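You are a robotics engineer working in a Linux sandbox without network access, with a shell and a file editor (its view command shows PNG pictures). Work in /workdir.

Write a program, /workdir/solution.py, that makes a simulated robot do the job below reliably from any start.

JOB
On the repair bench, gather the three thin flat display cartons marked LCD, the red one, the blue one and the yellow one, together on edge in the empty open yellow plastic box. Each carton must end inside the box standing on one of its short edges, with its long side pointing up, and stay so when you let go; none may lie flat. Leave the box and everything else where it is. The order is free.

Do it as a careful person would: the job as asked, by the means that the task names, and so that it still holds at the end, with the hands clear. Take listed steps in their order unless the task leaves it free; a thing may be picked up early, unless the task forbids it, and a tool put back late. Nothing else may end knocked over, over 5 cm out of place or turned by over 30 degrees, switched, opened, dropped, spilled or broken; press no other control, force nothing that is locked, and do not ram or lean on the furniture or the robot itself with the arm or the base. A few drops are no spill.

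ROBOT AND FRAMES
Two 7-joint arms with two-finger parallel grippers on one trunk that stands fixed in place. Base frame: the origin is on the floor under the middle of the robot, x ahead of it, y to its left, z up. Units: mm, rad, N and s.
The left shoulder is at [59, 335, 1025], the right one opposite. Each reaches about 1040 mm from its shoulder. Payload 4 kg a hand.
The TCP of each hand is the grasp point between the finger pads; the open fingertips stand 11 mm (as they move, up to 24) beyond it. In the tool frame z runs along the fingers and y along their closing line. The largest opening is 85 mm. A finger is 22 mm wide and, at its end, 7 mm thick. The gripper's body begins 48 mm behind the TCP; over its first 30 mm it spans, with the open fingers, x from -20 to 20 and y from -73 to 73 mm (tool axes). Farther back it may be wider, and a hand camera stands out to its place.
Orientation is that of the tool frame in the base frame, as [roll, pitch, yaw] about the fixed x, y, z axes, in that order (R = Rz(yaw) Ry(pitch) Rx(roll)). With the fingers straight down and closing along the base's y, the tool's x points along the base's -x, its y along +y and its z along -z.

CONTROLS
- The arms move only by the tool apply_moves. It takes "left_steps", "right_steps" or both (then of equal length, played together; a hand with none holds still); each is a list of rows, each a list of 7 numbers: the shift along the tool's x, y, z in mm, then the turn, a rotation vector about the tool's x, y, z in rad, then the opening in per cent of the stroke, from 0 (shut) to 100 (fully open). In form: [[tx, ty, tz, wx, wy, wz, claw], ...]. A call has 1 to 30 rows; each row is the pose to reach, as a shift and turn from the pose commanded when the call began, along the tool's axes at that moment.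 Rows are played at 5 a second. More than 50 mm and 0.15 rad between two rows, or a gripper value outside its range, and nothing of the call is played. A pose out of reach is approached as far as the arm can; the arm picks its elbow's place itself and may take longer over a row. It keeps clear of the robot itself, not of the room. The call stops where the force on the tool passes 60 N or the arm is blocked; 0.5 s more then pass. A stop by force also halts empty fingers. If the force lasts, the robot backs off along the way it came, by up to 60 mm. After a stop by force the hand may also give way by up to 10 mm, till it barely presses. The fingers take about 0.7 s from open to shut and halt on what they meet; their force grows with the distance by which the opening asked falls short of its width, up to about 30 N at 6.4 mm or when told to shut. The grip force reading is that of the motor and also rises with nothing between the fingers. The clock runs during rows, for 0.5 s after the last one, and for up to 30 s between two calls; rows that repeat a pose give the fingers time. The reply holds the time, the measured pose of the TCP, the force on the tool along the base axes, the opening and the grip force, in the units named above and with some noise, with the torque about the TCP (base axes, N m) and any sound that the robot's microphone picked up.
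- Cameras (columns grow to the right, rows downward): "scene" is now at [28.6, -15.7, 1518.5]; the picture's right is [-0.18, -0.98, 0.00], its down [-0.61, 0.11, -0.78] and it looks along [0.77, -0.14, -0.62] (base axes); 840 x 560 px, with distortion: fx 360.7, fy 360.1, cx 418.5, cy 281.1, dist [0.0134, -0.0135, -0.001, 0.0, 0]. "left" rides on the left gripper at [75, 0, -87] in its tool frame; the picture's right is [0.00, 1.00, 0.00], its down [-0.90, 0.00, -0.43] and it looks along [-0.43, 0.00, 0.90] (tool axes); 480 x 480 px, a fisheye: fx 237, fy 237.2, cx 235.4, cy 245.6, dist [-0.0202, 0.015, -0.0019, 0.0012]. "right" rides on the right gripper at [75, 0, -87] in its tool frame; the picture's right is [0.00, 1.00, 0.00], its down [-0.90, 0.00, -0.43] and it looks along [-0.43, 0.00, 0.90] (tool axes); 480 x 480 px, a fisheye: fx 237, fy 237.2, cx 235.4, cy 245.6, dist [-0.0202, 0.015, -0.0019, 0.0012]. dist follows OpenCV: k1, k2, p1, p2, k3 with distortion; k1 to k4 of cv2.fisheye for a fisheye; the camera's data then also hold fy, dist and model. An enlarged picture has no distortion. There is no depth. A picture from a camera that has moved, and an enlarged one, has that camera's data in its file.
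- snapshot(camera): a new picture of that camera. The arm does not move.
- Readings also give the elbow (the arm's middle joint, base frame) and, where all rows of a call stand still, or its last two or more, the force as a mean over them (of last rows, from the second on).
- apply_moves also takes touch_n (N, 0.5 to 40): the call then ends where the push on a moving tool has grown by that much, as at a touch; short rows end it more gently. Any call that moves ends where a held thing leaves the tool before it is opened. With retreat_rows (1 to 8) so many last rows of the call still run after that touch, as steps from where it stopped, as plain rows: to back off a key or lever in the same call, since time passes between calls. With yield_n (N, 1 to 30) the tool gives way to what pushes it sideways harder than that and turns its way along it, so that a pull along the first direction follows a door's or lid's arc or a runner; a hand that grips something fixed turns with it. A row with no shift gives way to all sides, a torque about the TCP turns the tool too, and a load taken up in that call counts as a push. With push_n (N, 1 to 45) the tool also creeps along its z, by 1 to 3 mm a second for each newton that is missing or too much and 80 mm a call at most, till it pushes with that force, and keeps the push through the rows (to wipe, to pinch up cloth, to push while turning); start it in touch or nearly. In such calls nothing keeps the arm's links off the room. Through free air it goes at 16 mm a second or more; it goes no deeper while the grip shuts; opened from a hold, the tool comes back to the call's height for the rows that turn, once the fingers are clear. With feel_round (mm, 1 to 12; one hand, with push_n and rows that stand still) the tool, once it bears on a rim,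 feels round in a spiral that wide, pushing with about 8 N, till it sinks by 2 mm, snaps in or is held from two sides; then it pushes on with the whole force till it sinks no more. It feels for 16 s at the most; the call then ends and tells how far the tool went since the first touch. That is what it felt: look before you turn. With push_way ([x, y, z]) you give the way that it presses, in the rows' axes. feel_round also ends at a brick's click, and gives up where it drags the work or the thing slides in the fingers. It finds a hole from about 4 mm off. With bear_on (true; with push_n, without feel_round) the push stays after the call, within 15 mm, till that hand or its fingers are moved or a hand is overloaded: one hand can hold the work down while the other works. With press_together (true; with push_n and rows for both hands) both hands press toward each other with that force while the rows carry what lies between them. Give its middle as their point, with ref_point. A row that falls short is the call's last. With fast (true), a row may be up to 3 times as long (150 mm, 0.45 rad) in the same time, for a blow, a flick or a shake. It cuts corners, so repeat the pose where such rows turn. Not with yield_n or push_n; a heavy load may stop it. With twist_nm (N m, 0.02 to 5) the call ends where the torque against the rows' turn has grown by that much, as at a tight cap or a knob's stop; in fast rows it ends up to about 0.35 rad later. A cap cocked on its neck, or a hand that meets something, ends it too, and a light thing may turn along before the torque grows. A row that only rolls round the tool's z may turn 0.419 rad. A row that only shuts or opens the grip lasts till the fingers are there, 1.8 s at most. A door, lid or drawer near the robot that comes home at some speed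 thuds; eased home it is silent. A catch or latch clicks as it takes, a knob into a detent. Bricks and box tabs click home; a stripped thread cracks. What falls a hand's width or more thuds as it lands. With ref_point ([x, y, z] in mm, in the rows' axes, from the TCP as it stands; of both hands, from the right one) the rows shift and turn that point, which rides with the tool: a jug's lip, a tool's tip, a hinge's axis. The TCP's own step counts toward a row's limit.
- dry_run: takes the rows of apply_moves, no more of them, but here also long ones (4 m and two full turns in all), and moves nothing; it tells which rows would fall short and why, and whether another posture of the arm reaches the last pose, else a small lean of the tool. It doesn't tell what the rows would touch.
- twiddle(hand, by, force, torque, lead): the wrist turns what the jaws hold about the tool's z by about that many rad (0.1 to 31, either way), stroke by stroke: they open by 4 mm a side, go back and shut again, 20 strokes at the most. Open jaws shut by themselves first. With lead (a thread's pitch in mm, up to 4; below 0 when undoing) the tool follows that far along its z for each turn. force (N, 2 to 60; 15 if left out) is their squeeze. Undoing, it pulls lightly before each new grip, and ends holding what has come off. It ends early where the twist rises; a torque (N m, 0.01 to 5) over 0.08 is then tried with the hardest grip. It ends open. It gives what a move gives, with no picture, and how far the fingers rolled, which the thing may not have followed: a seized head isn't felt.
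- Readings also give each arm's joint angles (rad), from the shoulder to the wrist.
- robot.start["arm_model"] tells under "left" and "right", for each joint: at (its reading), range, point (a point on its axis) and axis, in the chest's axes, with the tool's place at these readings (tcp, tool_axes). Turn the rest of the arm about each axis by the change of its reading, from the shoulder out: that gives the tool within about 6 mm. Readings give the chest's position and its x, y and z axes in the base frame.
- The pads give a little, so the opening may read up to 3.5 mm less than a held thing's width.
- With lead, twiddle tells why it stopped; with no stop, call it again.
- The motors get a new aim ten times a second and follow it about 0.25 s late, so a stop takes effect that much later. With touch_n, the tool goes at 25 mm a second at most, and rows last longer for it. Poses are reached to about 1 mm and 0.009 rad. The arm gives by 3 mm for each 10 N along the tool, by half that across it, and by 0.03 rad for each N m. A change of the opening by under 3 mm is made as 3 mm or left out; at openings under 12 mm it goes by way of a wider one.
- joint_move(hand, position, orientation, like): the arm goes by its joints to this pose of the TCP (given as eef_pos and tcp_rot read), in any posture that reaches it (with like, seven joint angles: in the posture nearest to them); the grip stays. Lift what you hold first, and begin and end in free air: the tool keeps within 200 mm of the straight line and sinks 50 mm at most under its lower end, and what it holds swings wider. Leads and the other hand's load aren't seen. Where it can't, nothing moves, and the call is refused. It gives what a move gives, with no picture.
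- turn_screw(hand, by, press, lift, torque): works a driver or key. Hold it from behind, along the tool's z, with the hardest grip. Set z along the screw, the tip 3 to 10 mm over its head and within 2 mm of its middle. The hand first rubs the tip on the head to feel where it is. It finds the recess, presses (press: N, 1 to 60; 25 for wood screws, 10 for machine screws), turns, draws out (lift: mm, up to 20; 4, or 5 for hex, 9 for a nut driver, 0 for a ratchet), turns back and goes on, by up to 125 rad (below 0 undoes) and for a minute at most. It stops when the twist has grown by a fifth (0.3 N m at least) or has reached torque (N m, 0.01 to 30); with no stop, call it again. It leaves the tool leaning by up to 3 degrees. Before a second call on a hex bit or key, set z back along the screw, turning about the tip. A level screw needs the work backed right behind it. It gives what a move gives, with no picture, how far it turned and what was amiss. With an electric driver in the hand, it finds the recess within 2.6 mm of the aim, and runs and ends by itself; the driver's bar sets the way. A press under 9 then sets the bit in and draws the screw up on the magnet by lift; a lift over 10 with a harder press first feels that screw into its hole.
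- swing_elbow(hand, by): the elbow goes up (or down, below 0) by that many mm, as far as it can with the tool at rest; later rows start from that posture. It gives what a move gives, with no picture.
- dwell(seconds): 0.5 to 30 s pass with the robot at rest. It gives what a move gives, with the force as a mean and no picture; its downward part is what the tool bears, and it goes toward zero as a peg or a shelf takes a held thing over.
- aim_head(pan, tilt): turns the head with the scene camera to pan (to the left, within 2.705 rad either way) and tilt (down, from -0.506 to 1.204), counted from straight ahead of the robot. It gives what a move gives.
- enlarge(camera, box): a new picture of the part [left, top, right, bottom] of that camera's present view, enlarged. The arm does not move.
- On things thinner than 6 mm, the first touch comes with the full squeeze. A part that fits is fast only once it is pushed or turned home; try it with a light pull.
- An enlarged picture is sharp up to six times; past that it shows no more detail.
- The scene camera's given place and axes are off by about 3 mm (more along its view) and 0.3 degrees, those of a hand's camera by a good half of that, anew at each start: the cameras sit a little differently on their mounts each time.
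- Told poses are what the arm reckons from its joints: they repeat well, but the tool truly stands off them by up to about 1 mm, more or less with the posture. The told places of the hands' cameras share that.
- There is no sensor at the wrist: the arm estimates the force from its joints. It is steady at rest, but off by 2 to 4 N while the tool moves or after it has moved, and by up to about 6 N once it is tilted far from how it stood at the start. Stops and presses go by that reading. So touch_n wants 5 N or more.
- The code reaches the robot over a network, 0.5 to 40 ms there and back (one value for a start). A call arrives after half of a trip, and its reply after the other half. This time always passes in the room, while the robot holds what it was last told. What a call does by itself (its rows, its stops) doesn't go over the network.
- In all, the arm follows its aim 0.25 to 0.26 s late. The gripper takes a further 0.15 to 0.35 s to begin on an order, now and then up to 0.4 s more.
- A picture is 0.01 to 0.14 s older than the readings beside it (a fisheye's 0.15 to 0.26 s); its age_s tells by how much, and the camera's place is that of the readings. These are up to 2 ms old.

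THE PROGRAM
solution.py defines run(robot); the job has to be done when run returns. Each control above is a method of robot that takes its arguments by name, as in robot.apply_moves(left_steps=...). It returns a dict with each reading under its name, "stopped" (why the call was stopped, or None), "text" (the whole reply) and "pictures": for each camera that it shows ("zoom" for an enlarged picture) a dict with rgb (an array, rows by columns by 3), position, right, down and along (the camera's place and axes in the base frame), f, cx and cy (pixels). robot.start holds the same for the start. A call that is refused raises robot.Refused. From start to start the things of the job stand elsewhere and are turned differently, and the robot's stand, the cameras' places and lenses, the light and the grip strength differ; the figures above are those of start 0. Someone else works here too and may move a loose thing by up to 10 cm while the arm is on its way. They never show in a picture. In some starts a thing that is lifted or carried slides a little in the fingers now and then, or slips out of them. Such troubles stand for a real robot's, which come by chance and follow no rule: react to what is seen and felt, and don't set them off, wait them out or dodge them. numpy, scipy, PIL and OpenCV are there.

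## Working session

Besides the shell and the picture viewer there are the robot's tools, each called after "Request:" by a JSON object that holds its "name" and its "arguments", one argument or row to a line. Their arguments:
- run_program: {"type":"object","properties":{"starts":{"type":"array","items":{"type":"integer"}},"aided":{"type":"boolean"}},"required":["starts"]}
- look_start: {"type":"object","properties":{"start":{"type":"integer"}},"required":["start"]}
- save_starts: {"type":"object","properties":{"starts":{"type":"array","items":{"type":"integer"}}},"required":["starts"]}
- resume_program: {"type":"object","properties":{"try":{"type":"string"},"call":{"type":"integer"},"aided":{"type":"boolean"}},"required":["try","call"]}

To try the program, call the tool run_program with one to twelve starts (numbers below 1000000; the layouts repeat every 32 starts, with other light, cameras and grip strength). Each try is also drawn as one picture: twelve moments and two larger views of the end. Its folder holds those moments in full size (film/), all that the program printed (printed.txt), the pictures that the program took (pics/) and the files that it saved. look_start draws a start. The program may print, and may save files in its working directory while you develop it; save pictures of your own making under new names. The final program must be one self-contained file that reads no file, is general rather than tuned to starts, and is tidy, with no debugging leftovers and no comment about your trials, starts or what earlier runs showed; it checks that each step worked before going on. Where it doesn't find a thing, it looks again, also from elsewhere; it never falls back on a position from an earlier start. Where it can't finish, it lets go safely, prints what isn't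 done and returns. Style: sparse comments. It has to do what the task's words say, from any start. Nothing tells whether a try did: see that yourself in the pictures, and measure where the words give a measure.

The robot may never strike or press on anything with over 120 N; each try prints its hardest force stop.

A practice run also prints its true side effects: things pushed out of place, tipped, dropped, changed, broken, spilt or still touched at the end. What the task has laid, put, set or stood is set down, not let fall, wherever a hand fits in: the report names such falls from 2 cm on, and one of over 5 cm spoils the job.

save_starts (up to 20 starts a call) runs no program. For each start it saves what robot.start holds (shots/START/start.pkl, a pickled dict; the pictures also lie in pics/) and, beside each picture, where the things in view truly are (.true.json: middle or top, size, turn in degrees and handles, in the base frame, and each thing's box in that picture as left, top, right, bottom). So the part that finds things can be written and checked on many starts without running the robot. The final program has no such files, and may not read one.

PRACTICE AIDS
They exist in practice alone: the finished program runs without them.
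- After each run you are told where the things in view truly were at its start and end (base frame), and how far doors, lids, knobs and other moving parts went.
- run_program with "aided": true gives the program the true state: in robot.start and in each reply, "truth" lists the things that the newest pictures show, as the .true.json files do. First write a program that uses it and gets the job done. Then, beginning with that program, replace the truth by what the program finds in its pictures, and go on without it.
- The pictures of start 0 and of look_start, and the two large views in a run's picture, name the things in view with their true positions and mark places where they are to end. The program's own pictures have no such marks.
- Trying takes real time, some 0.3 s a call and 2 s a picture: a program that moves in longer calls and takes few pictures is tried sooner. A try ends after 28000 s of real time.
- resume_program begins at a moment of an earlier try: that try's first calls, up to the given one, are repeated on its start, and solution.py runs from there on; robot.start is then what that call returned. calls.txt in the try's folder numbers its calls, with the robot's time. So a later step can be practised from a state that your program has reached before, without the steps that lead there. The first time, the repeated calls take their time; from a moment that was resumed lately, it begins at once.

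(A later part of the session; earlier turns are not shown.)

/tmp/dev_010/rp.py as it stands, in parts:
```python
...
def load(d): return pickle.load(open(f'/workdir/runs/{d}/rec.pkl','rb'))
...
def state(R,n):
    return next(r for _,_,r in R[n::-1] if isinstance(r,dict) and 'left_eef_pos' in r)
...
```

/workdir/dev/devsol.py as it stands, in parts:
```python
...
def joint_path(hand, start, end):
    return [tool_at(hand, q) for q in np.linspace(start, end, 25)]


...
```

Request:
{"name": "run_program", "arguments": {
  "starts": [2,3,4,5,7,9,12,14,15,16,17,18],
  "aided": true
}}

```text
start 2: the program ran to its end; ended at 368 s after 223 calls; force stops 0; side effects: none; picture: runs/011_start2/film.png
truly, at the start (base frame, mm): display carton middle [789.0, 157.0, 812.0], turned -97.0 degrees; dead cell box top [864.0, -77.0, 804.0], turned -115.0 degrees; display carton middle [806.0, -421.0, 812.0], turned 30.0 degrees; display carton middle [856.0, 328.0, 812.0], turned 19.0 degrees
truly, at the end (base frame, mm): display carton middle [879.0, -83.0, 889.0], turned 156.0 degrees; dead cell box top [864.0, -77.0, 804.0], turned -115.0 degrees; display carton middle [812.0, -102.0, 889.0], turned -25.0 degrees; display carton middle [850.0, -19.0, 889.0], turned -24.0 degrees
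truly, parts that move: tool drawer slides from 0 (shut) to 340 (open) mm: 0 at the start, 0 to 0 on the way, 0 at the end; tare key slides from 0 (shut) to 2 (open) mm: -0 at the start, -0 to -0 on the way, -0 at the end; right cupboard door turns from 0 (shut) to 100 (open) degrees: 0 at the start, 0 to 0 on the way, 0 at the end; display drawer slides from 0 (shut) to 340 (open) mm: 0 at the start, 0 to 0 on the way, 0 at the end
Looking again: the yellow carton did not get through (stopped in row 21 (left hand): the held thing left the tool; the commanded pose is now the measured one).
All three cartons stand in the box.
calls 223 real 347 s

start 3: the program ran to its end; ended at 295 s after 186 calls; force stops 0; side effects: none; picture: runs/011_start3/film.png
truly, at the start (base frame, mm): display carton middle [900.0, 182.0, 812.0], turned 168.0 degrees; dead cell box top [848.0, -93.0, 804.0], turned 96.0 degrees; display carton middle [775.0, -421.0, 812.0], turned 92.0 degrees; display carton middle [873.0, 415.0, 812.0], turned 105.0 degrees
truly, at the end (base frame, mm): display carton middle [865.0, -91.0, 889.0], turned -177.0 degrees; dead cell box top [848.0, -93.0, 804.0], turned 96.0 degrees; display carton middle [818.0, -142.0, 889.0], turned -173.0 degrees; display carton middle [807.0, -50.0, 889.0], turned -173.0 degrees
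truly, parts that move: tool drawer slides from 0 (shut) to 340 (open) mm: 0 at the start, 0 to 0 on the way, 0 at the end; tare key slides from 0 (shut) to 2 (open) mm: -0 at the start, -0 to -0 on the way, -0 at the end; left cupboard door turns from 0 (shut) to 100 (open) degrees: 0 at the start, 0 to 0 on the way, 0 at the end; multimeter dial turns from 0 (shut) to 60 (open) degrees: 0 at the start, 0 to 0 on the way, 0 at the end; display drawer slides from 0 (shut) to 340 (open) mm: 0 at the start, 0 to 0 on the way, 0 at the end
All three cartons stand in the box.
calls 186 real 303 s

start 4: the program ran to its end; ended at 276 s after 187 calls; force stops 0; side effects: none; picture: runs/011_start4/film.png
truly, at the start (base frame, mm): display carton middle [862.0, 158.0, 812.0], turned 1.0 degrees; dead cell box top [844.0, -48.0, 804.0], turned -76.0 degrees; display carton middle [809.0, -324.0, 812.0], turned -155.0 degrees; display carton middle [861.0, 382.0, 812.0], turned 59.0 degrees
truly, at the end (base frame, mm): display carton middle [862.0, -41.0, 889.0], turned 14.0 degrees; dead cell box top [844.0, -48.0, 804.0], turned -76.0 degrees; display carton middle [820.0, -100.0, 889.0], turned -166.0 degrees; display carton middle [794.0, -11.0, 889.0], turned 14.0 degrees
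truly, parts that move: tool drawer slides from 0 (shut) to 340 (open) mm: 0 at the start, 0 to 0 on the way, 0 at the end; tare key slides from 0 (shut) to 2 (open) mm: -0 at the start, -0 to -0 on the way, -0 at the end; right cupboard door turns from 0 (shut) to 100 (open) degrees: 0 at the start, 0 to 0 on the way, 0 at the end; left cupboard door turns from 0 (shut) to 100 (open) degrees: 0 at the start, 0 to 0 on the way, 0 at the end; multimeter dial turns from 0 (shut) to 60 (open) degrees: 0 at the start, 0 to 0 on the way, 0 at the end; display drawer slides from 0 (shut) to 340 (open) mm: 0 at the start, 0 to 0 on the way, 0 at the end
All three cartons stand in the box.
calls 187 real 289 s

start 5: the program ran to its end; ended at 287 s after 189 calls; force stops 0; side effects: none; picture: runs/011_start5/film.png
truly, at the start (base frame, mm): display carton middle [940.0, 80.0, 812.0], turned -86.0 degrees; dead cell box top [866.0, -120.0, 804.0], turned 72.0 degrees; display carton middle [923.0, -349.0, 812.0], turned 49.0 degrees; display carton middle [816.0, 321.0, 812.0], turned 149.0 degrees; used-battery box middle [866.0, -120.0, 835.0], turned 72.0 degrees
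truly, at the end (base frame, mm): display carton middle [880.0, -124.0, 889.0], turned -17.0 degrees; dead cell box top [866.0, -120.0, 804.0], turned 72.0 degrees; display carton middle [815.0, -152.0, 889.0], turned -17.0 degrees; display carton middle [844.0, -65.0, 889.0], turned 162.0 degrees
truly, parts that move: tool drawer slides from 0 (shut) to 340 (open) mm: 0 at the start, 0 to 0 on the way, 0 at the end; left cupboard door turns from 0 (shut) to 100 (open) degrees: 0 at the start, 0 to 0 on the way, 0 at the end; display drawer slides from 0 (shut) to 340 (open) mm: 0 at the start, 0 to 0 on the way, 0 at the end
All three cartons stand in the box.
calls 189 real 299 s

start 7: the program ran to its end; ended at 323 s after 210 calls; force stops 0; side effects: none; picture: runs/011_start7/film.png
truly, at the start (base frame, mm): display carton middle [898.0, 178.0, 812.0], turned -81.0 degrees; dead cell box top [833.0, -60.0, 804.0], turned -82.0 degrees; display carton middle [886.0, -333.0, 812.0], turned 170.0 degrees; display carton middle [799.0, 342.0, 812.0], turned 24.0 degrees; used-battery box middle [833.0, -60.0, 835.0], turned -82.0 degrees
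truly, at the end (base frame, mm): display carton middle [852.0, -56.0, 889.0], turned 7.0 degrees; dead cell box top [833.0, -60.0, 804.0], turned -82.0 degrees; display carton middle [807.0, -107.0, 889.0], turned -173.0 degrees; display carton middle [794.0, -19.0, 889.0], turned 7.0 degrees
truly, parts that move: tool drawer slides from 0 (shut) to 340 (open) mm: 0 at the start, 0 to 0 on the way, 0 at the end; left cupboard door turns from 0 (shut) to 100 (open) degrees: 0 at the start, 0 to 0 on the way, 0 at the end; display drawer slides from 0 (shut) to 340 (open) mm: 0 at the start, 0 to 0 on the way, 0 at the end
All three cartons stand in the box.
calls 210 real 315 s

start 9: the program ran to its end; ended at 284 s after 186 calls; force stops 0; side effects: none; picture: runs/011_start9/film.png
truly, at the start (base frame, mm): display carton middle [849.0, 116.0, 812.0], turned 100.0 degrees; dead cell box top [806.0, -60.0, 804.0], turned -2.0 degrees; display carton middle [830.0, -320.0, 812.0], turned 50.0 degrees; display carton middle [843.0, 353.0, 812.0], turned -68.0 degrees; used-battery box middle [806.0, -60.0, 835.0], turned -2.0 degrees
truly, at the end (base frame, mm): display carton middle [818.0, -60.0, 889.0], turned 176.0 degrees; dead cell box top [806.0, -60.0, 804.0], turned -2.0 degrees; display carton middle [789.0, -122.0, 889.0], turned -4.0 degrees; display carton middle [792.0, 3.0, 889.0], turned -4.0 degrees
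truly, parts that move: tool drawer slides from 0 (shut) to 340 (open) mm: 0 at the start, 0 to 0 on the way, 0 at the end; left cupboard door turns from 0 (shut) to 100 (open) degrees: 0 at the start, 0 to 0 on the way, 0 at the end; tare key slides from 0 (shut) to 2 (open) mm: -0 at the start, -0 to -0 on the way, -0 at the end; multimeter dial turns from 0 (shut) to 60 (open) degrees: 0 at the start, 0 to 0 on the way, 0 at the end; display drawer slides from 0 (shut) to 340 (open) mm: 0 at the start, 0 to 0 on the way, 0 at the end
All three cartons stand in the box.
calls 186 real 303 s

start 12: the program ran to its end; ended at 302 s after 195 calls; force stops 0; side effects: none; picture: runs/011_start12/film.png
truly, at the start (base frame, mm): display carton middle [774.0, 158.0, 812.0], turned 173.0 degrees; dead cell box top [784.0, -72.0, 804.0], turned 113.0 degrees; display carton middle [745.0, -413.0, 812.0], turned 60.0 degrees; display carton middle [755.0, 361.0, 812.0], turned -138.0 degrees; used-battery box middle [784.0, -72.0, 835.0], turned 113.0 degrees
truly, at the end (base frame, mm): display carton middle [803.0, -65.0, 889.0], turned -162.0 degrees; display carton middle [769.0, -127.0, 889.0], turned 22.0 degrees; display carton middle [725.0, -43.0, 889.0], turned -156.0 degrees
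truly, parts that move: tool drawer slides from 0 (shut) to 340 (open) mm: 0 at the start, 0 to 0 on the way, 0 at the end; tare key slides from 0 (shut) to 2 (open) mm: -0 at the start, -0 to -0 on the way, -0 at the end; left cupboard door turns from 0 (shut) to 100 (open) degrees: 0 at the start, 0 to 0 on the way, 0 at the end; right cupboard door turns from 0 (shut) to 100 (open) degrees: 0 at the start, 0 to 0 on the way, 0 at the end; multimeter dial turns from 0 (shut) to 60 (open) degrees: 0 at the start, 0 to 0 on the way, 0 at the end; display drawer slides from 0 (shut) to 340 (open) mm: 0 at the start, 0 to 0 on the way, 0 at the end
All three cartons stand in the box.
calls 195 real 312 s

start 14: the program ran to its end; ended at 285 s after 180 calls; force stops 0; side effects: none; picture: runs/011_start14/film.png
truly, at the start (base frame, mm): display carton middle [905.0, 88.0, 812.0], turned 99.0 degrees; dead cell box top [844.0, -111.0, 804.0], turned 126.0 degrees; display carton middle [864.0, -437.0, 812.0], turned 134.0 degrees; display carton middle [850.0, 265.0, 812.0], turned 18.0 degrees
truly, at the end (base frame, mm): display carton middle [876.0, -118.0, 889.0], turned 173.0 degrees; dead cell box top [844.0, -111.0, 804.0], turned 126.0 degrees; display carton middle [817.0, -155.0, 889.0], turned 159.0 degrees; display carton middle [871.0, -63.0, 889.0], turned -17.0 degrees
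truly, parts that move: tool drawer slides from 0 (shut) to 340 (open) mm: 0 at the start, 0 to 0 on the way, 0 at the end; tare key slides from 0 (shut) to 2 (open) mm: -0 at the start, -0 to -0 on the way, -0 at the end; right cupboard door turns from 0 (shut) to 100 (open) degrees: 0 at the start, 0 to 0 on the way, 0 at the end; display drawer slides from 0 (shut) to 340 (open) mm: 0 at the start, 0 to 0 on the way, 0 at the end
All three cartons stand in the box.
calls 180 real 292 s

start 15: the program ran to its end; ended at 315 s after 218 calls; force stops 0; side effects: none; picture: runs/011_start15/film.png
truly, at the start (base frame, mm): display carton middle [730.0, 136.0, 812.0], turned -10.0 degrees; dead cell box top [816.0, -84.0, 804.0], turned -100.0 degrees; display carton middle [773.0, -347.0, 812.0], turned -83.0 degrees; display carton middle [731.0, 381.0, 812.0], turned -9.0 degrees; used-battery box middle [816.0, -84.0, 835.0], turned -100.0 degrees
truly, at the end (base frame, mm): display carton middle [834.0, -89.0, 889.0], turned -11.0 degrees; dead cell box top [816.0, -84.0, 804.0], turned -100.0 degrees; display carton middle [770.0, -125.0, 889.0], turned -11.0 degrees; display carton middle [789.0, -36.0, 889.0], turned -11.0 degrees
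truly, parts that move: tool drawer slides from 0 (shut) to 340 (open) mm: 0 at the start, 0 to 0 on the way, 0 at the end; tare key slides from 0 (shut) to 2 (open) mm: -0 at the start, -0 to -0 on the way, -0 at the end; left cupboard door turns from 0 (shut) to 100 (open) degrees: 0 at the start, 0 to 0 on the way, 0 at the end; display drawer slides from 0 (shut) to 340 (open) mm: 0 at the start, 0 to 0 on the way, 0 at the end; multimeter dial turns from 0 (shut) to 60 (open) degrees: 0 at the start, 0 to 0 on the way, 0 at the end
All three cartons stand in the box.
calls 218 real 330 s

start 16: the program ran to its end; ended at 284 s after 184 calls; force stops 0; side effects: none; picture: runs/011_start16/film.png
truly, at the start (base frame, mm): display carton middle [738.0, 169.0, 812.0], turned -95.0 degrees; dead cell box top [727.0, -27.0, 804.0], turned 167.0 degrees; display carton middle [755.0, -274.0, 812.0], turned -86.0 degrees; display carton middle [797.0, 325.0, 812.0], turned -121.0 degrees; used-battery box middle [727.0, -27.0, 835.0], turned 167.0 degrees
truly, at the end (base frame, mm): display carton middle [737.0, -28.0, 889.0], turned 166.0 degrees; dead cell box top [727.0, -27.0, 804.0], turned 167.0 degrees; display carton middle [697.0, -86.0, 889.0], turned -14.0 degrees; display carton middle [727.0, 41.0, 889.0], turned 166.0 degrees
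truly, parts that move: tool drawer slides from 0 (shut) to 340 (open) mm: 0 at the start, 0 to 0 on the way, 0 at the end; left cupboard door turns from 0 (shut) to 100 (open) degrees: 0 at the start, 0 to 0 on the way, 0 at the end; display drawer slides from 0 (shut) to 340 (open) mm: 0 at the start, 0 to 0 on the way, 0 at the end
All three cartons stand in the box.
calls 184 real 291 s

start 17: the program ran to its end; ended at 295 s after 192 calls; force stops 0; side effects: none; picture: runs/011_start17/film.png
truly, at the start (base frame, mm): display carton middle [837.0, 135.0, 812.0], turned 44.0 degrees; dead cell box top [820.0, -77.0, 804.0], turned 4.0 degrees; display carton middle [953.0, -412.0, 812.0], turned -93.0 degrees; display carton middle [818.0, 424.0, 812.0], turned -125.0 degrees; used-battery box middle [820.0, -77.0, 835.0], turned 4.0 degrees
truly, at the end (base frame, mm): display carton middle [829.0, -76.0, 889.0], turned 4.0 degrees; dead cell box top [820.0, -77.0, 804.0], turned 4.0 degrees; display carton middle [810.0, -143.0, 889.0], turned -176.0 degrees; display carton middle [799.0, -12.0, 889.0], turned -176.0 degrees
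truly, parts that move: tool drawer slides from 0 (shut) to 340 (open) mm: 0 at the start, 0 to 0 on the way, 0 at the end; tare key slides from 0 (shut) to 2 (open) mm: -0 at the start, -0 to -0 on the way, -0 at the end; right cupboard door turns from 0 (shut) to 100 (open) degrees: 0 at the start, 0 to 0 on the way, 0 at the end; left cupboard door turns from 0 (shut) to 100 (open) degrees: 0 at the start, 0 to 0 on the way, 0 at the end; display drawer slides from 0 (shut) to 340 (open) mm: 0 at the start, 0 to 0 on the way, 0 at the end; multimeter dial turns from 0 (shut) to 60 (open) degrees: 0 at the start, 0 to 0 on the way, 0 at the end
All three cartons stand in the box.
calls 192 real 301 s

start 18: the program ran to its end; ended at 283 s after 187 calls; force stops 0; side effects: none; picture: runs/011_start18/film.png
truly, at the start (base frame, mm): display carton middle [761.0, 122.0, 812.0], turned 48.0 degrees; dead cell box top [807.0, -89.0, 804.0], turned -177.0 degrees; display carton middle [807.0, -390.0, 812.0], turned -27.0 degrees; display carton middle [718.0, 366.0, 812.0], turned -20.0 degrees
truly, at the end (base frame, mm): display carton middle [822.0, -87.0, 889.0], turned 4.0 degrees; dead cell box top [807.0, -89.0, 804.0], turned -177.0 degrees; display carton middle [797.0, -155.0, 889.0], turned 3.0 degrees; display carton middle [791.0, -26.0, 889.0], turned 0.0 degrees
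truly, parts that move: tool drawer slides from 0 (shut) to 340 (open) mm: 0 at the start, 0 to 0 on the way, 0 at the end; tare key slides from 0 (shut) to 2 (open) mm: -0 at the start, -0 to -0 on the way, -0 at the end; left cupboard door turns from 0 (shut) to 100 (open) degrees: 0 at the start, 0 to 0 on the way, 0 at the end; display drawer slides from 0 (shut) to 340 (open) mm: 0 at the start, 0 to 0 on the way, 0 at the end
All three cartons stand in the box.
calls 187 real 292 s
```

```bash
cd /workdir/runs; cat > /workdir/dev/sm.sh <<'E'
#!/bin/bash
# sm.sh prefix : one line per run with grips, landings, troubles
cd /workdir/runs
for d in $1_*; do echo -n "$d: "; grep -E "# held|# land|TROUBLE|SOUND|# drag|# pull|# travel|SHORT|# fallen" $d/log.txt | sed -E 's/.*# held ([a-z])[a-z]+ .*share 0?([0-9.]+) n.*\(\[ *(-?[0-9]+)[0-9.]* +(-?[0-9]+).*\], ([0-9]+).*/\1\2[\3,\4,\5]/; s/.*# land /L/; s/.*# drag \(.*/D/; s/.*# drag None/Dnone/; s/.*# pull.*/P/; s/.*# travel /T/; s/.*SOUND/S/; s/.*SHORT.*/SHORT/; s/ *# //' | cut -c1-60 | tr '\n' ' ' | cut -c1-900; echo; done
E
chmod +x /workdir/dev/sm.sh; /workdir/dev/sm.sh 011 | grep -v '^$'; grep -h "# still" 011_*/log.txt | awk '{s=$0; sub(/.*share /,"",s); split(s,a," "); if (a[1]<0.55 || $NF>8) print}' | cut -c1-150
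```

```text
011_start12: D D D r.97[-31,71,64] r.97[-31,74,67] r.96[-30,74,67] L-0.99 T0.40 60.00 D b.95[-27,54,56] b.99[-27,50,56] b.94[-26,50,56] L0.31 D y.93[-30,50,72] y.90[-28,58,74] y.99[-29,57,74] L-0.33 
011_start14: D r.92[-28,50,71] r.92[-29,47,72] r.93[-30,47,71] L-0.73 D b.56[-25,62,46] b.84[-25,60,47] b.94[-26,59,47] L-0.84 T0.40 60.00 D T0.40 60.00 y.81[-25,57,56] y.93[-24,56,56] y.90[-24,56,55] L-0.46 T0.60 60.00 
011_start15: D D r.93[-26,67,55] r.70[-27,66,55] r.77[-26,66,55] L-0.84 D b.74[-27,53,56] b.89[-27,58,59] b.91[-26,56,59] L8.22 T0.60 60.00 D D D y.74[-26,54,64] y.76[-25,54,64] y.95[-25,54,64] L-1.10 
011_start16: D r.96[-27,59,56] r.95[-27,60,56] r.82[-26,59,56] L-1.34 T0.50 60.00 D T0.50 60.00 b.83[-28,61,56] b.98[-28,61,56] b.90[-28,59,56] L-1.40 T0.60 60.00 D y.93[-29,54,71] y.97[-27,53,71] y.90[-27,53,71] L-1.29 T0.60 60.00 
011_start17: D D r.96[-27,54,56] r.99[-26,54,56] r.99[-27,54,55] L-1.82 T0.50 60.00 D b.97[-24,60,55] b.95[-25,60,55] b.92[-24,59,55] L-2.59 D y.94[-26,51,64] y.98[-25,52,64] y.99[-26,52,63] L-1.41 T0.60 60.00 
011_start18: D r.90[-26,55,56] r.98[-24,55,56] r.97[-24,55,56] L1.12 T0.50 60.00 D b.96[-29,55,72] b.89[-29,53,71] b.84[-28,53,71] L-1.46 T0.60 60.00 D y.92[-27,48,64] y.97[-26,48,63] y.93[-27,48,63] L0.75 
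011_start2: D r.69[-27,54,56] r.77[-26,55,56] r.84[-27,56,56] L-1.67 T0.60 60.00 D b.97[-29,60,63] b.95[-30,65,69] b.97[-29,63,69] L0.93 D y.77[-28,53,64] TROUBLE the yellow carton did not get through (stopped in ro T0.60 60.00 D T0.50 60.00 y.71[-28,57,56] y.91[-27,62,59] y.83[-29,63,59] L-2.09 T0.60 60.00 
011_start3: D D r.91[-29,65,63] r.99[-29,66,63] r.99[-29,66,63] L-2.85 D b.94[-26,54,56] b.99[-25,53,55] b.83[-25,53,55] L-0.78 T0.60 60.00 D y.95[-26,61,56] y.99[-42,78,56] L-1.53 y1.00[-22,54,59] L-2.26 
011_start4: D D T0.50 60.00 r.70[-29,69,72] r.92[-29,71,71] r.85[-29,71,72] L-1.94 T0.60 60.00 D D b.74[-27,65,64] b.77[-28,64,64] b.85[-28,65,64] L-2.73 D T0.50 60.00 y.70[-24,53,64] y.98[-24,54,63] y.95[-24,54,63] L-1.29 T0.60 60.00 
011_start5: D r.97[-25,59,63] r.94[-25,59,63] r.85[-26,64,64] L10.23 D D b.90[-27,59,56] b.96[-25,62,59] b.90[-24,67,60] L0.47 D y.88[-26,58,64] y.97[-25,58,64] y.96[-26,58,63] L0.93 
011_start7: D r.94[-27,51,64] r.89[-29,49,64] r.86[-29,50,64] L0.46 D D D b.91[-28,53,71] b.95[-30,51,71] b.85[-28,50,71] L-0.29 T0.60 60.00 D T0.50 60.00 y.89[-26,55,71] y.94[-24,62,73] y.97[-23,61,72] L1.38 T0.60 60.00 
011_start9: D r.96[-24,54,55] r.97[-25,53,55] r.98[-25,53,55] L-0.36 D b.97[-26,54,56] b.99[-27,53,56] b.98[-27,59,58] L0.41 D y.95[-24,55,55] y.99[-46,69,59] L0.05 y.91[-26,52,59] L-0.64 
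   # still yellow [[748.6 377.  812. ] yaw -7.4 up2 tilt 0.0 share 0.46 n 28 spread 60.0 fwd -0.0] 18.57
   # still blue [[ 923.  -347.4  812. ] yaw 48.5 up2 tilt 0.0 share 0.03 n 1 spread 60.0 fwd 0.0] 2.90
```

View /workdir/runs/011_start2/film.png

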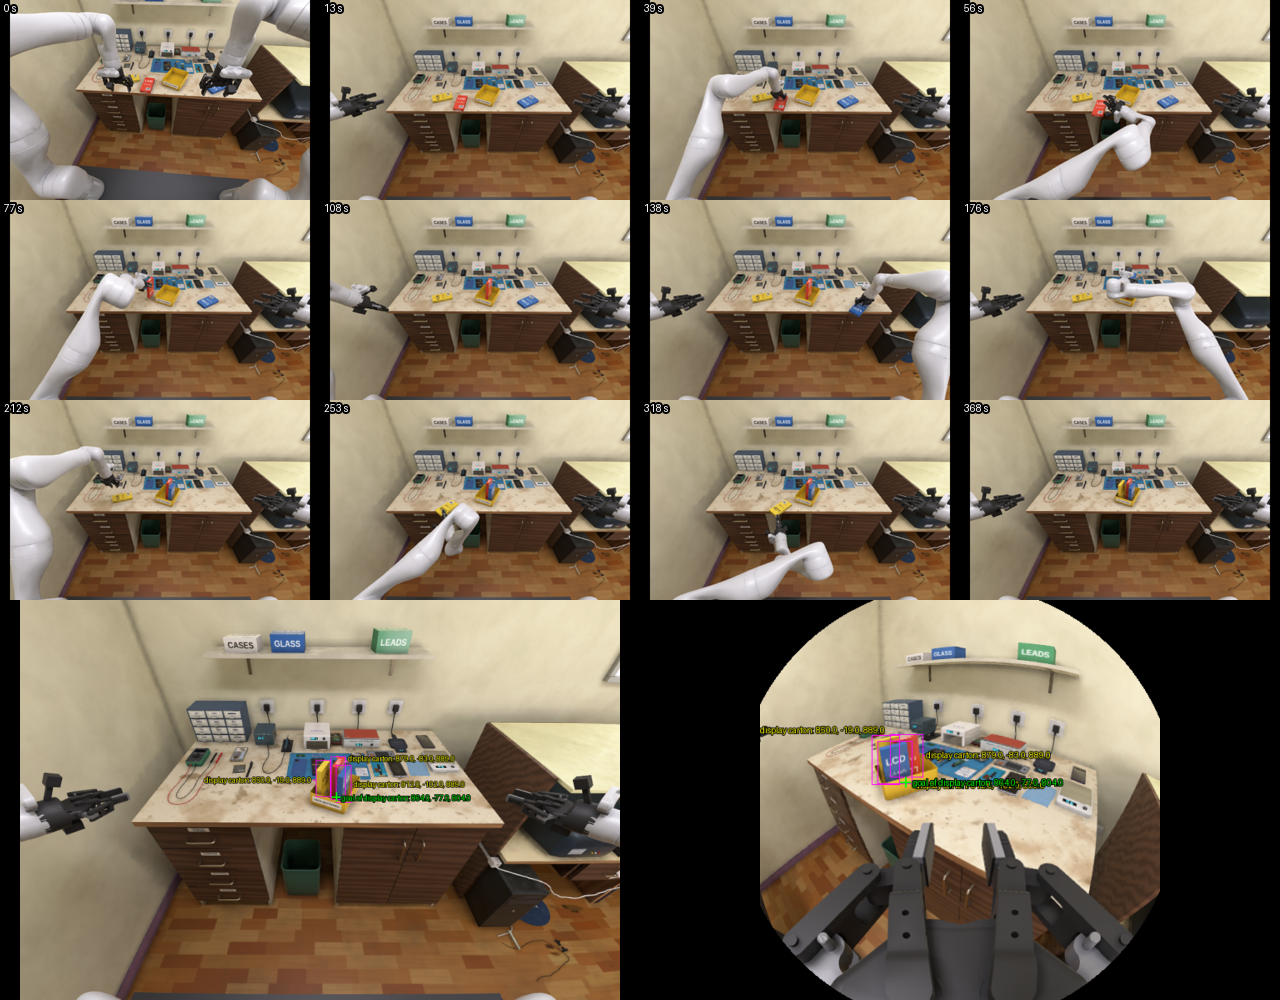

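```bash
cd /workdir/runs; n=$(grep -n "left the tool" 011_start2/log.txt | head -1 | cut -d: -f1); sed -n "$((n-2)),$((n+5))p" 011_start2/log.txt | sed 's/ q\[[^]]*\]//' | cut -c1-150; for s in 15 5; do grep -B7 -A3 -E "land (8|10)\." 011_start$s/log.txt | sed 's/ q\[[^]]*\]//' | cut -c1-150; echo; done
cat > /tmp/tr.py <<'E'
exec(open('/workdir/dev/rp.py').read())
import os
for d in ('011_start16','011_start4'):
    R=load(d);last=None
    for n,(name,k,r) in enumerate(R):
        if name=='joint_move' and isinstance(r,dict):
            h=k['hand'];q0=np.array(state(R,n-1)[h+'_joint angles']);q1=np.array(r[h+'_joint angles'])
            P=np.array([t.p for t in joint_path(h,q0,q1)])
            if P[:,2].max()>1200 or P[:,2].min()<950: print(d[-7:],n,h[0],P[0].round(),P[-1].round(),'min',P.min(0).round(),'max',P.max(0).round(),(q1-q0))
E
python3 /tmp/tr.py | cut -c1-200 | head -24
```

```text
154 enlarge scene [271, 259, 382, 356]
   # held yellow [[725.2 258.5 813. ] yaw 48.5 up2 tilt 0.2 share 0.77 n 166 spread 3.1 fwd 1.4] ([-28.8  53.7   0. ], 64.87)
155 apply_moves l21 t258 p[766.1 236.1 918.3] F[2.4 1.2 0.1] op0.0 STOP stopped in row 21 (left hand): the held thing left the tool
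      T C[812, 151, 812] y21 t0
   # TROUBLE the yellow carton did not get through (stopped in row 21 (left hand): the held thing left the tool; the commanded pose is now the measure
156 apply_moves l11 t261 p[ 696.3  242.  1042.7] F[3.4 0.5 0.7] op0.0
   # travel 0.60 60.00
157 joint_move l t267 p[ 550.2  602.9 1097.9] F[2.9 0.4 1.8] op0.0
   # box ['right', 'left', 'scene'] [[819.2 -86.  835. ] yaw 80.0 up2 tilt 0.0 share 0.94 n 64 spread 3.4 fwd 0.3]
125 apply_moves r2 t177 p[ 749.9 -121.  1033.8] F[2.9 0.2 1. ] op23.6
      T C[773, -125, 976] y-10 t90
126 apply_moves r16 touch_n=7.0 t181 p[ 747.8 -120.1  958. ] F[3.1 0.8 0.2] op23.6
      T C[770, -125, 893] y-11 t90
127 apply_moves r15 touch_n=5.0 t183 p[ 748.  -120.1  954.1] F[2.9 0.7 1.4] op23.6 STOP stopped in row 7 (right hand): touch
      T C[771, -125, 889] y-11 t90
   # land 8.22
128 apply_moves r7 t185 p[ 748.  -120.1  954.1] F[2.9 0.7 0.8] op32.8
      T C[770, -125, 889] y-11 t90
129 apply_moves r10 t187 p[ 685.4 -107.9  991.6] F[2.8 0.4 1.3] op32.8

   # box ['left', 'right', 'scene'] [[ 872.8 -116.2  835. ] yaw 72.2 up2 tilt 0.0 share 0.92 n 91 spread 4.5 fwd 0.2]
56 apply_moves l1 t87 p[ 857.7 -117.9 1042.4] F[-0.3 -0.1 -2. ] op23.2
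      T C[883, -125, 980] y-18 t90
57 apply_moves l16 touch_n=7.0 t91 p[ 858.6 -118.5  964.6] F[-0.6  1.2 -0.7] op23.2
      T C[883, -125, 891] y-17 t90
58 apply_moves l14 touch_n=5.0 t92 p[ 858.6 -118.3  963.3] F[ 0.3  1.2 -0.1] op23.2 STOP stopped in row 7 (left hand): touch
      T C[883, -125, 890] y-17 t90
   # land 10.23
59 apply_moves l7 t95 p[ 858.6 -118.2  963.4] F[ 0.   0.3 -0.7] op33.5
      T C[880, -124, 889] y-17 t90
60 apply_moves l9 t97 p[798.2 -98.9 992.6] F[-1.2  0.5 -1.7] op33.5

start16 25 l [695. 168. 905.] [642. 178. 995.] min [642. 168. 905.] max [695. 178. 995.] [-0.1 -0.2 -0.1  0.2 -0.  -0.  -0. ]
start16 81 r [ 693. -275.  908.] [ 643. -277.  995.] min [ 643. -277.  908.] max [ 693. -275.  995.] [-0.1 -0.2 -0.1  0.2  0.   0.  -0. ]
start16 84 r [ 644. -278.  994.] [ 728.  -98. 1270.] min [ 644. -278.  994.] max [ 729.  -85. 1270.] [ 0.7 -0.2  0.5  0.  -1.2 -0.9 -0.4]
start16 85 r [ 728.  -98. 1270.] [ 573. -204.  989.] min [ 573. -204.  988.] max [ 752.  -98. 1270.] [ 0.7  0.8  0.6  0.1 -1.2 -1.  -0.3]
start16 138 l [693. 306. 904.] [643. 309. 995.] min [643. 306. 904.] max [693. 309. 995.] [-0.1 -0.2 -0.2  0.2  0.   0.  -0. ]
start16 143 l [687. 172. 959.] [571. 271. 985.] min [571. 172. 949.] max [687. 271. 985.] [ 0.3  0.2  0.2  0.1 -0.5 -0.5 -0.3]
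_start4 25 l [741. 146. 869.] [695. 149. 995.] min [695. 146. 869.] max [741. 149. 995.] [-0.5 -0.3 -0.6  0.   0.   0.2  0.7]
_start4 85 r [ 747. -431.  900.] [ 693. -425.  995.] min [ 693. -431.  900.] max [ 747. -425.  995.] [ 0.1 -0.3  0.1  0.2  0.  -0.1 -0.4]
_start4 89 r [ 735. -511.  968.] [ 612. -425.  981.] min [ 612. -511.  940.] max [ 735. -425.  981.] [-0.3  0.3  0.   0.4  0.3 -1.1  1. ]
_start4 140 l [739. 365. 906.] [689. 365. 995.] min [689. 365. 906.] max [739. 365. 995.] [-0.1 -0.2 -0.2 -0.   0.   0.3  0. ]
```

```bash
cat > /tmp/tr.py <<'E'
exec(open('/workdir/dev/rp.py').read())
import os,re
for d in ('011_start16','011_start4','011_start2'):
    R=load(d);L=open(f'/workdir/runs/{d}/log.txt').read().split('\n')
    for i,l in enumerate(L):
        if '# travel' in l:
            n=int(L[i+1].split()[0]);m=n
            while R[m][0]=='joint_move':m+=1
            h=R[n][1]['hand'];Q=[np.array(state(R,j)[h+'_joint angles']) for j in range(n-1,m)]
            P=np.array([t.p for a,b in zip(Q,Q[1:]) for t in joint_path(h,a,b)])
            P0=np.array([t.p for t in joint_path(h,Q[0],Q[-1])])
            print(d[-7:],n,m-n,l.split()[2],h[0],P[0].round(),P[-1].round(),'z',P[:,2].min().round(),P[:,2].max().round(),'xy',P[:,0].max().round(),abs(P[:,1]).max().round(),'plain z',P0[:,2].min().round(),(Q[-1]-Q[0]))
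E
python3 /tmp/tr.py | cut -c1-200
```

```text
start16 61 3 0.50 l [ 612.    8. 1061.] [ 520.  543. 1087.] z 1024.0 1122.0 xy 636.0 543.0 plain z 870.0 [-2.6  0.1 -1.2 -0.  -1.6  1.3  3.1]
start16 84 2 0.50 r [ 644. -278.  994.] [ 573. -204.  989.] z 988.0 1270.0 xy 752.0 278.0 plain z 908.0 [ 1.4  0.6  1.1  0.1 -2.4 -1.9 -0.7]
start16 117 4 0.60 r [ 569.  -67. 1066.] [ 521. -544. 1088.] z 997.0 1108.0 xy 581.0 544.0 plain z 830.0 [-3.  -0.2 -1.7  0.  -1.3  0.9  3.3]
start16 176 4 0.60 l [ 522.  102. 1070.] [ 520.  544. 1088.] z 982.0 1088.0 xy 562.0 544.0 plain z 804.0 [-3.1 -0.  -1.8 -0.6 -1.5  1.9  3.1]
_start4 28 3 0.50 l [695. 148. 994.] [611. 168. 990.] z 956.0 1166.0 xy 695.0 168.0 plain z 823.0 [ 1.2  0.4  1.   0.9 -1.3 -1.8 -1.6]
_start4 64 4 0.60 l [ 651.  -88. 1074.] [ 520.  544. 1088.] z 990.0 1105.0 xy 708.0 544.0 plain z 769.0 [-2.9 -0.7 -1.9  0.5 -0.9  0.7  3.4]
_start4 143 3 0.50 l [689. 363. 995.] [611. 334. 990.] z 951.0 1148.0 xy 720.0 363.0 plain z 818.0 [ 1.3  0.5  1.   0.8 -1.4 -1.8 -1.6]
_start4 179 4 0.60 l [ 601.  -50. 1084.] [ 521.  544. 1088.] z 1004.0 1121.0 xy 644.0 544.0 plain z 806.0 [-3.  -0.5 -1.8  0.4 -1.1  0.7  3.3]
_start2 60 4 0.60 l [ 760.  -30. 1059.] [ 520.  543. 1087.] z 1000.0 1258.0 xy 826.0 610.0 plain z 845.0 [-2.3 -0.2 -1.2  0.4 -3.   1.7  4.5]
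_start2 157 3 0.60 l [ 689.  244. 1051.] [ 520.  544. 1087.] z 966.0 1098.0 xy 697.0 603.0 plain z 773.0 [-2.1 -0.3 -1.2 -0.4 -1.2  2.6  3.7]
_start2 180 3 0.50 l [690. 160. 994.] [600. 157. 991.] z 951.0 1158.0 xy 690.0 160.0 plain z 821.0 [ 1.2  0.4  1.   0.9 -1.3 -1.8 -1.6]
_start2 215 4 0.60 l [ 721.   34. 1064.] [ 520.  544. 1087.] z 963.0 1188.0 xy 799.0 689.0 plain z 796.0 [-2.5 -0.4 -1.8  0.1 -2.4  2.2  4.2]
```

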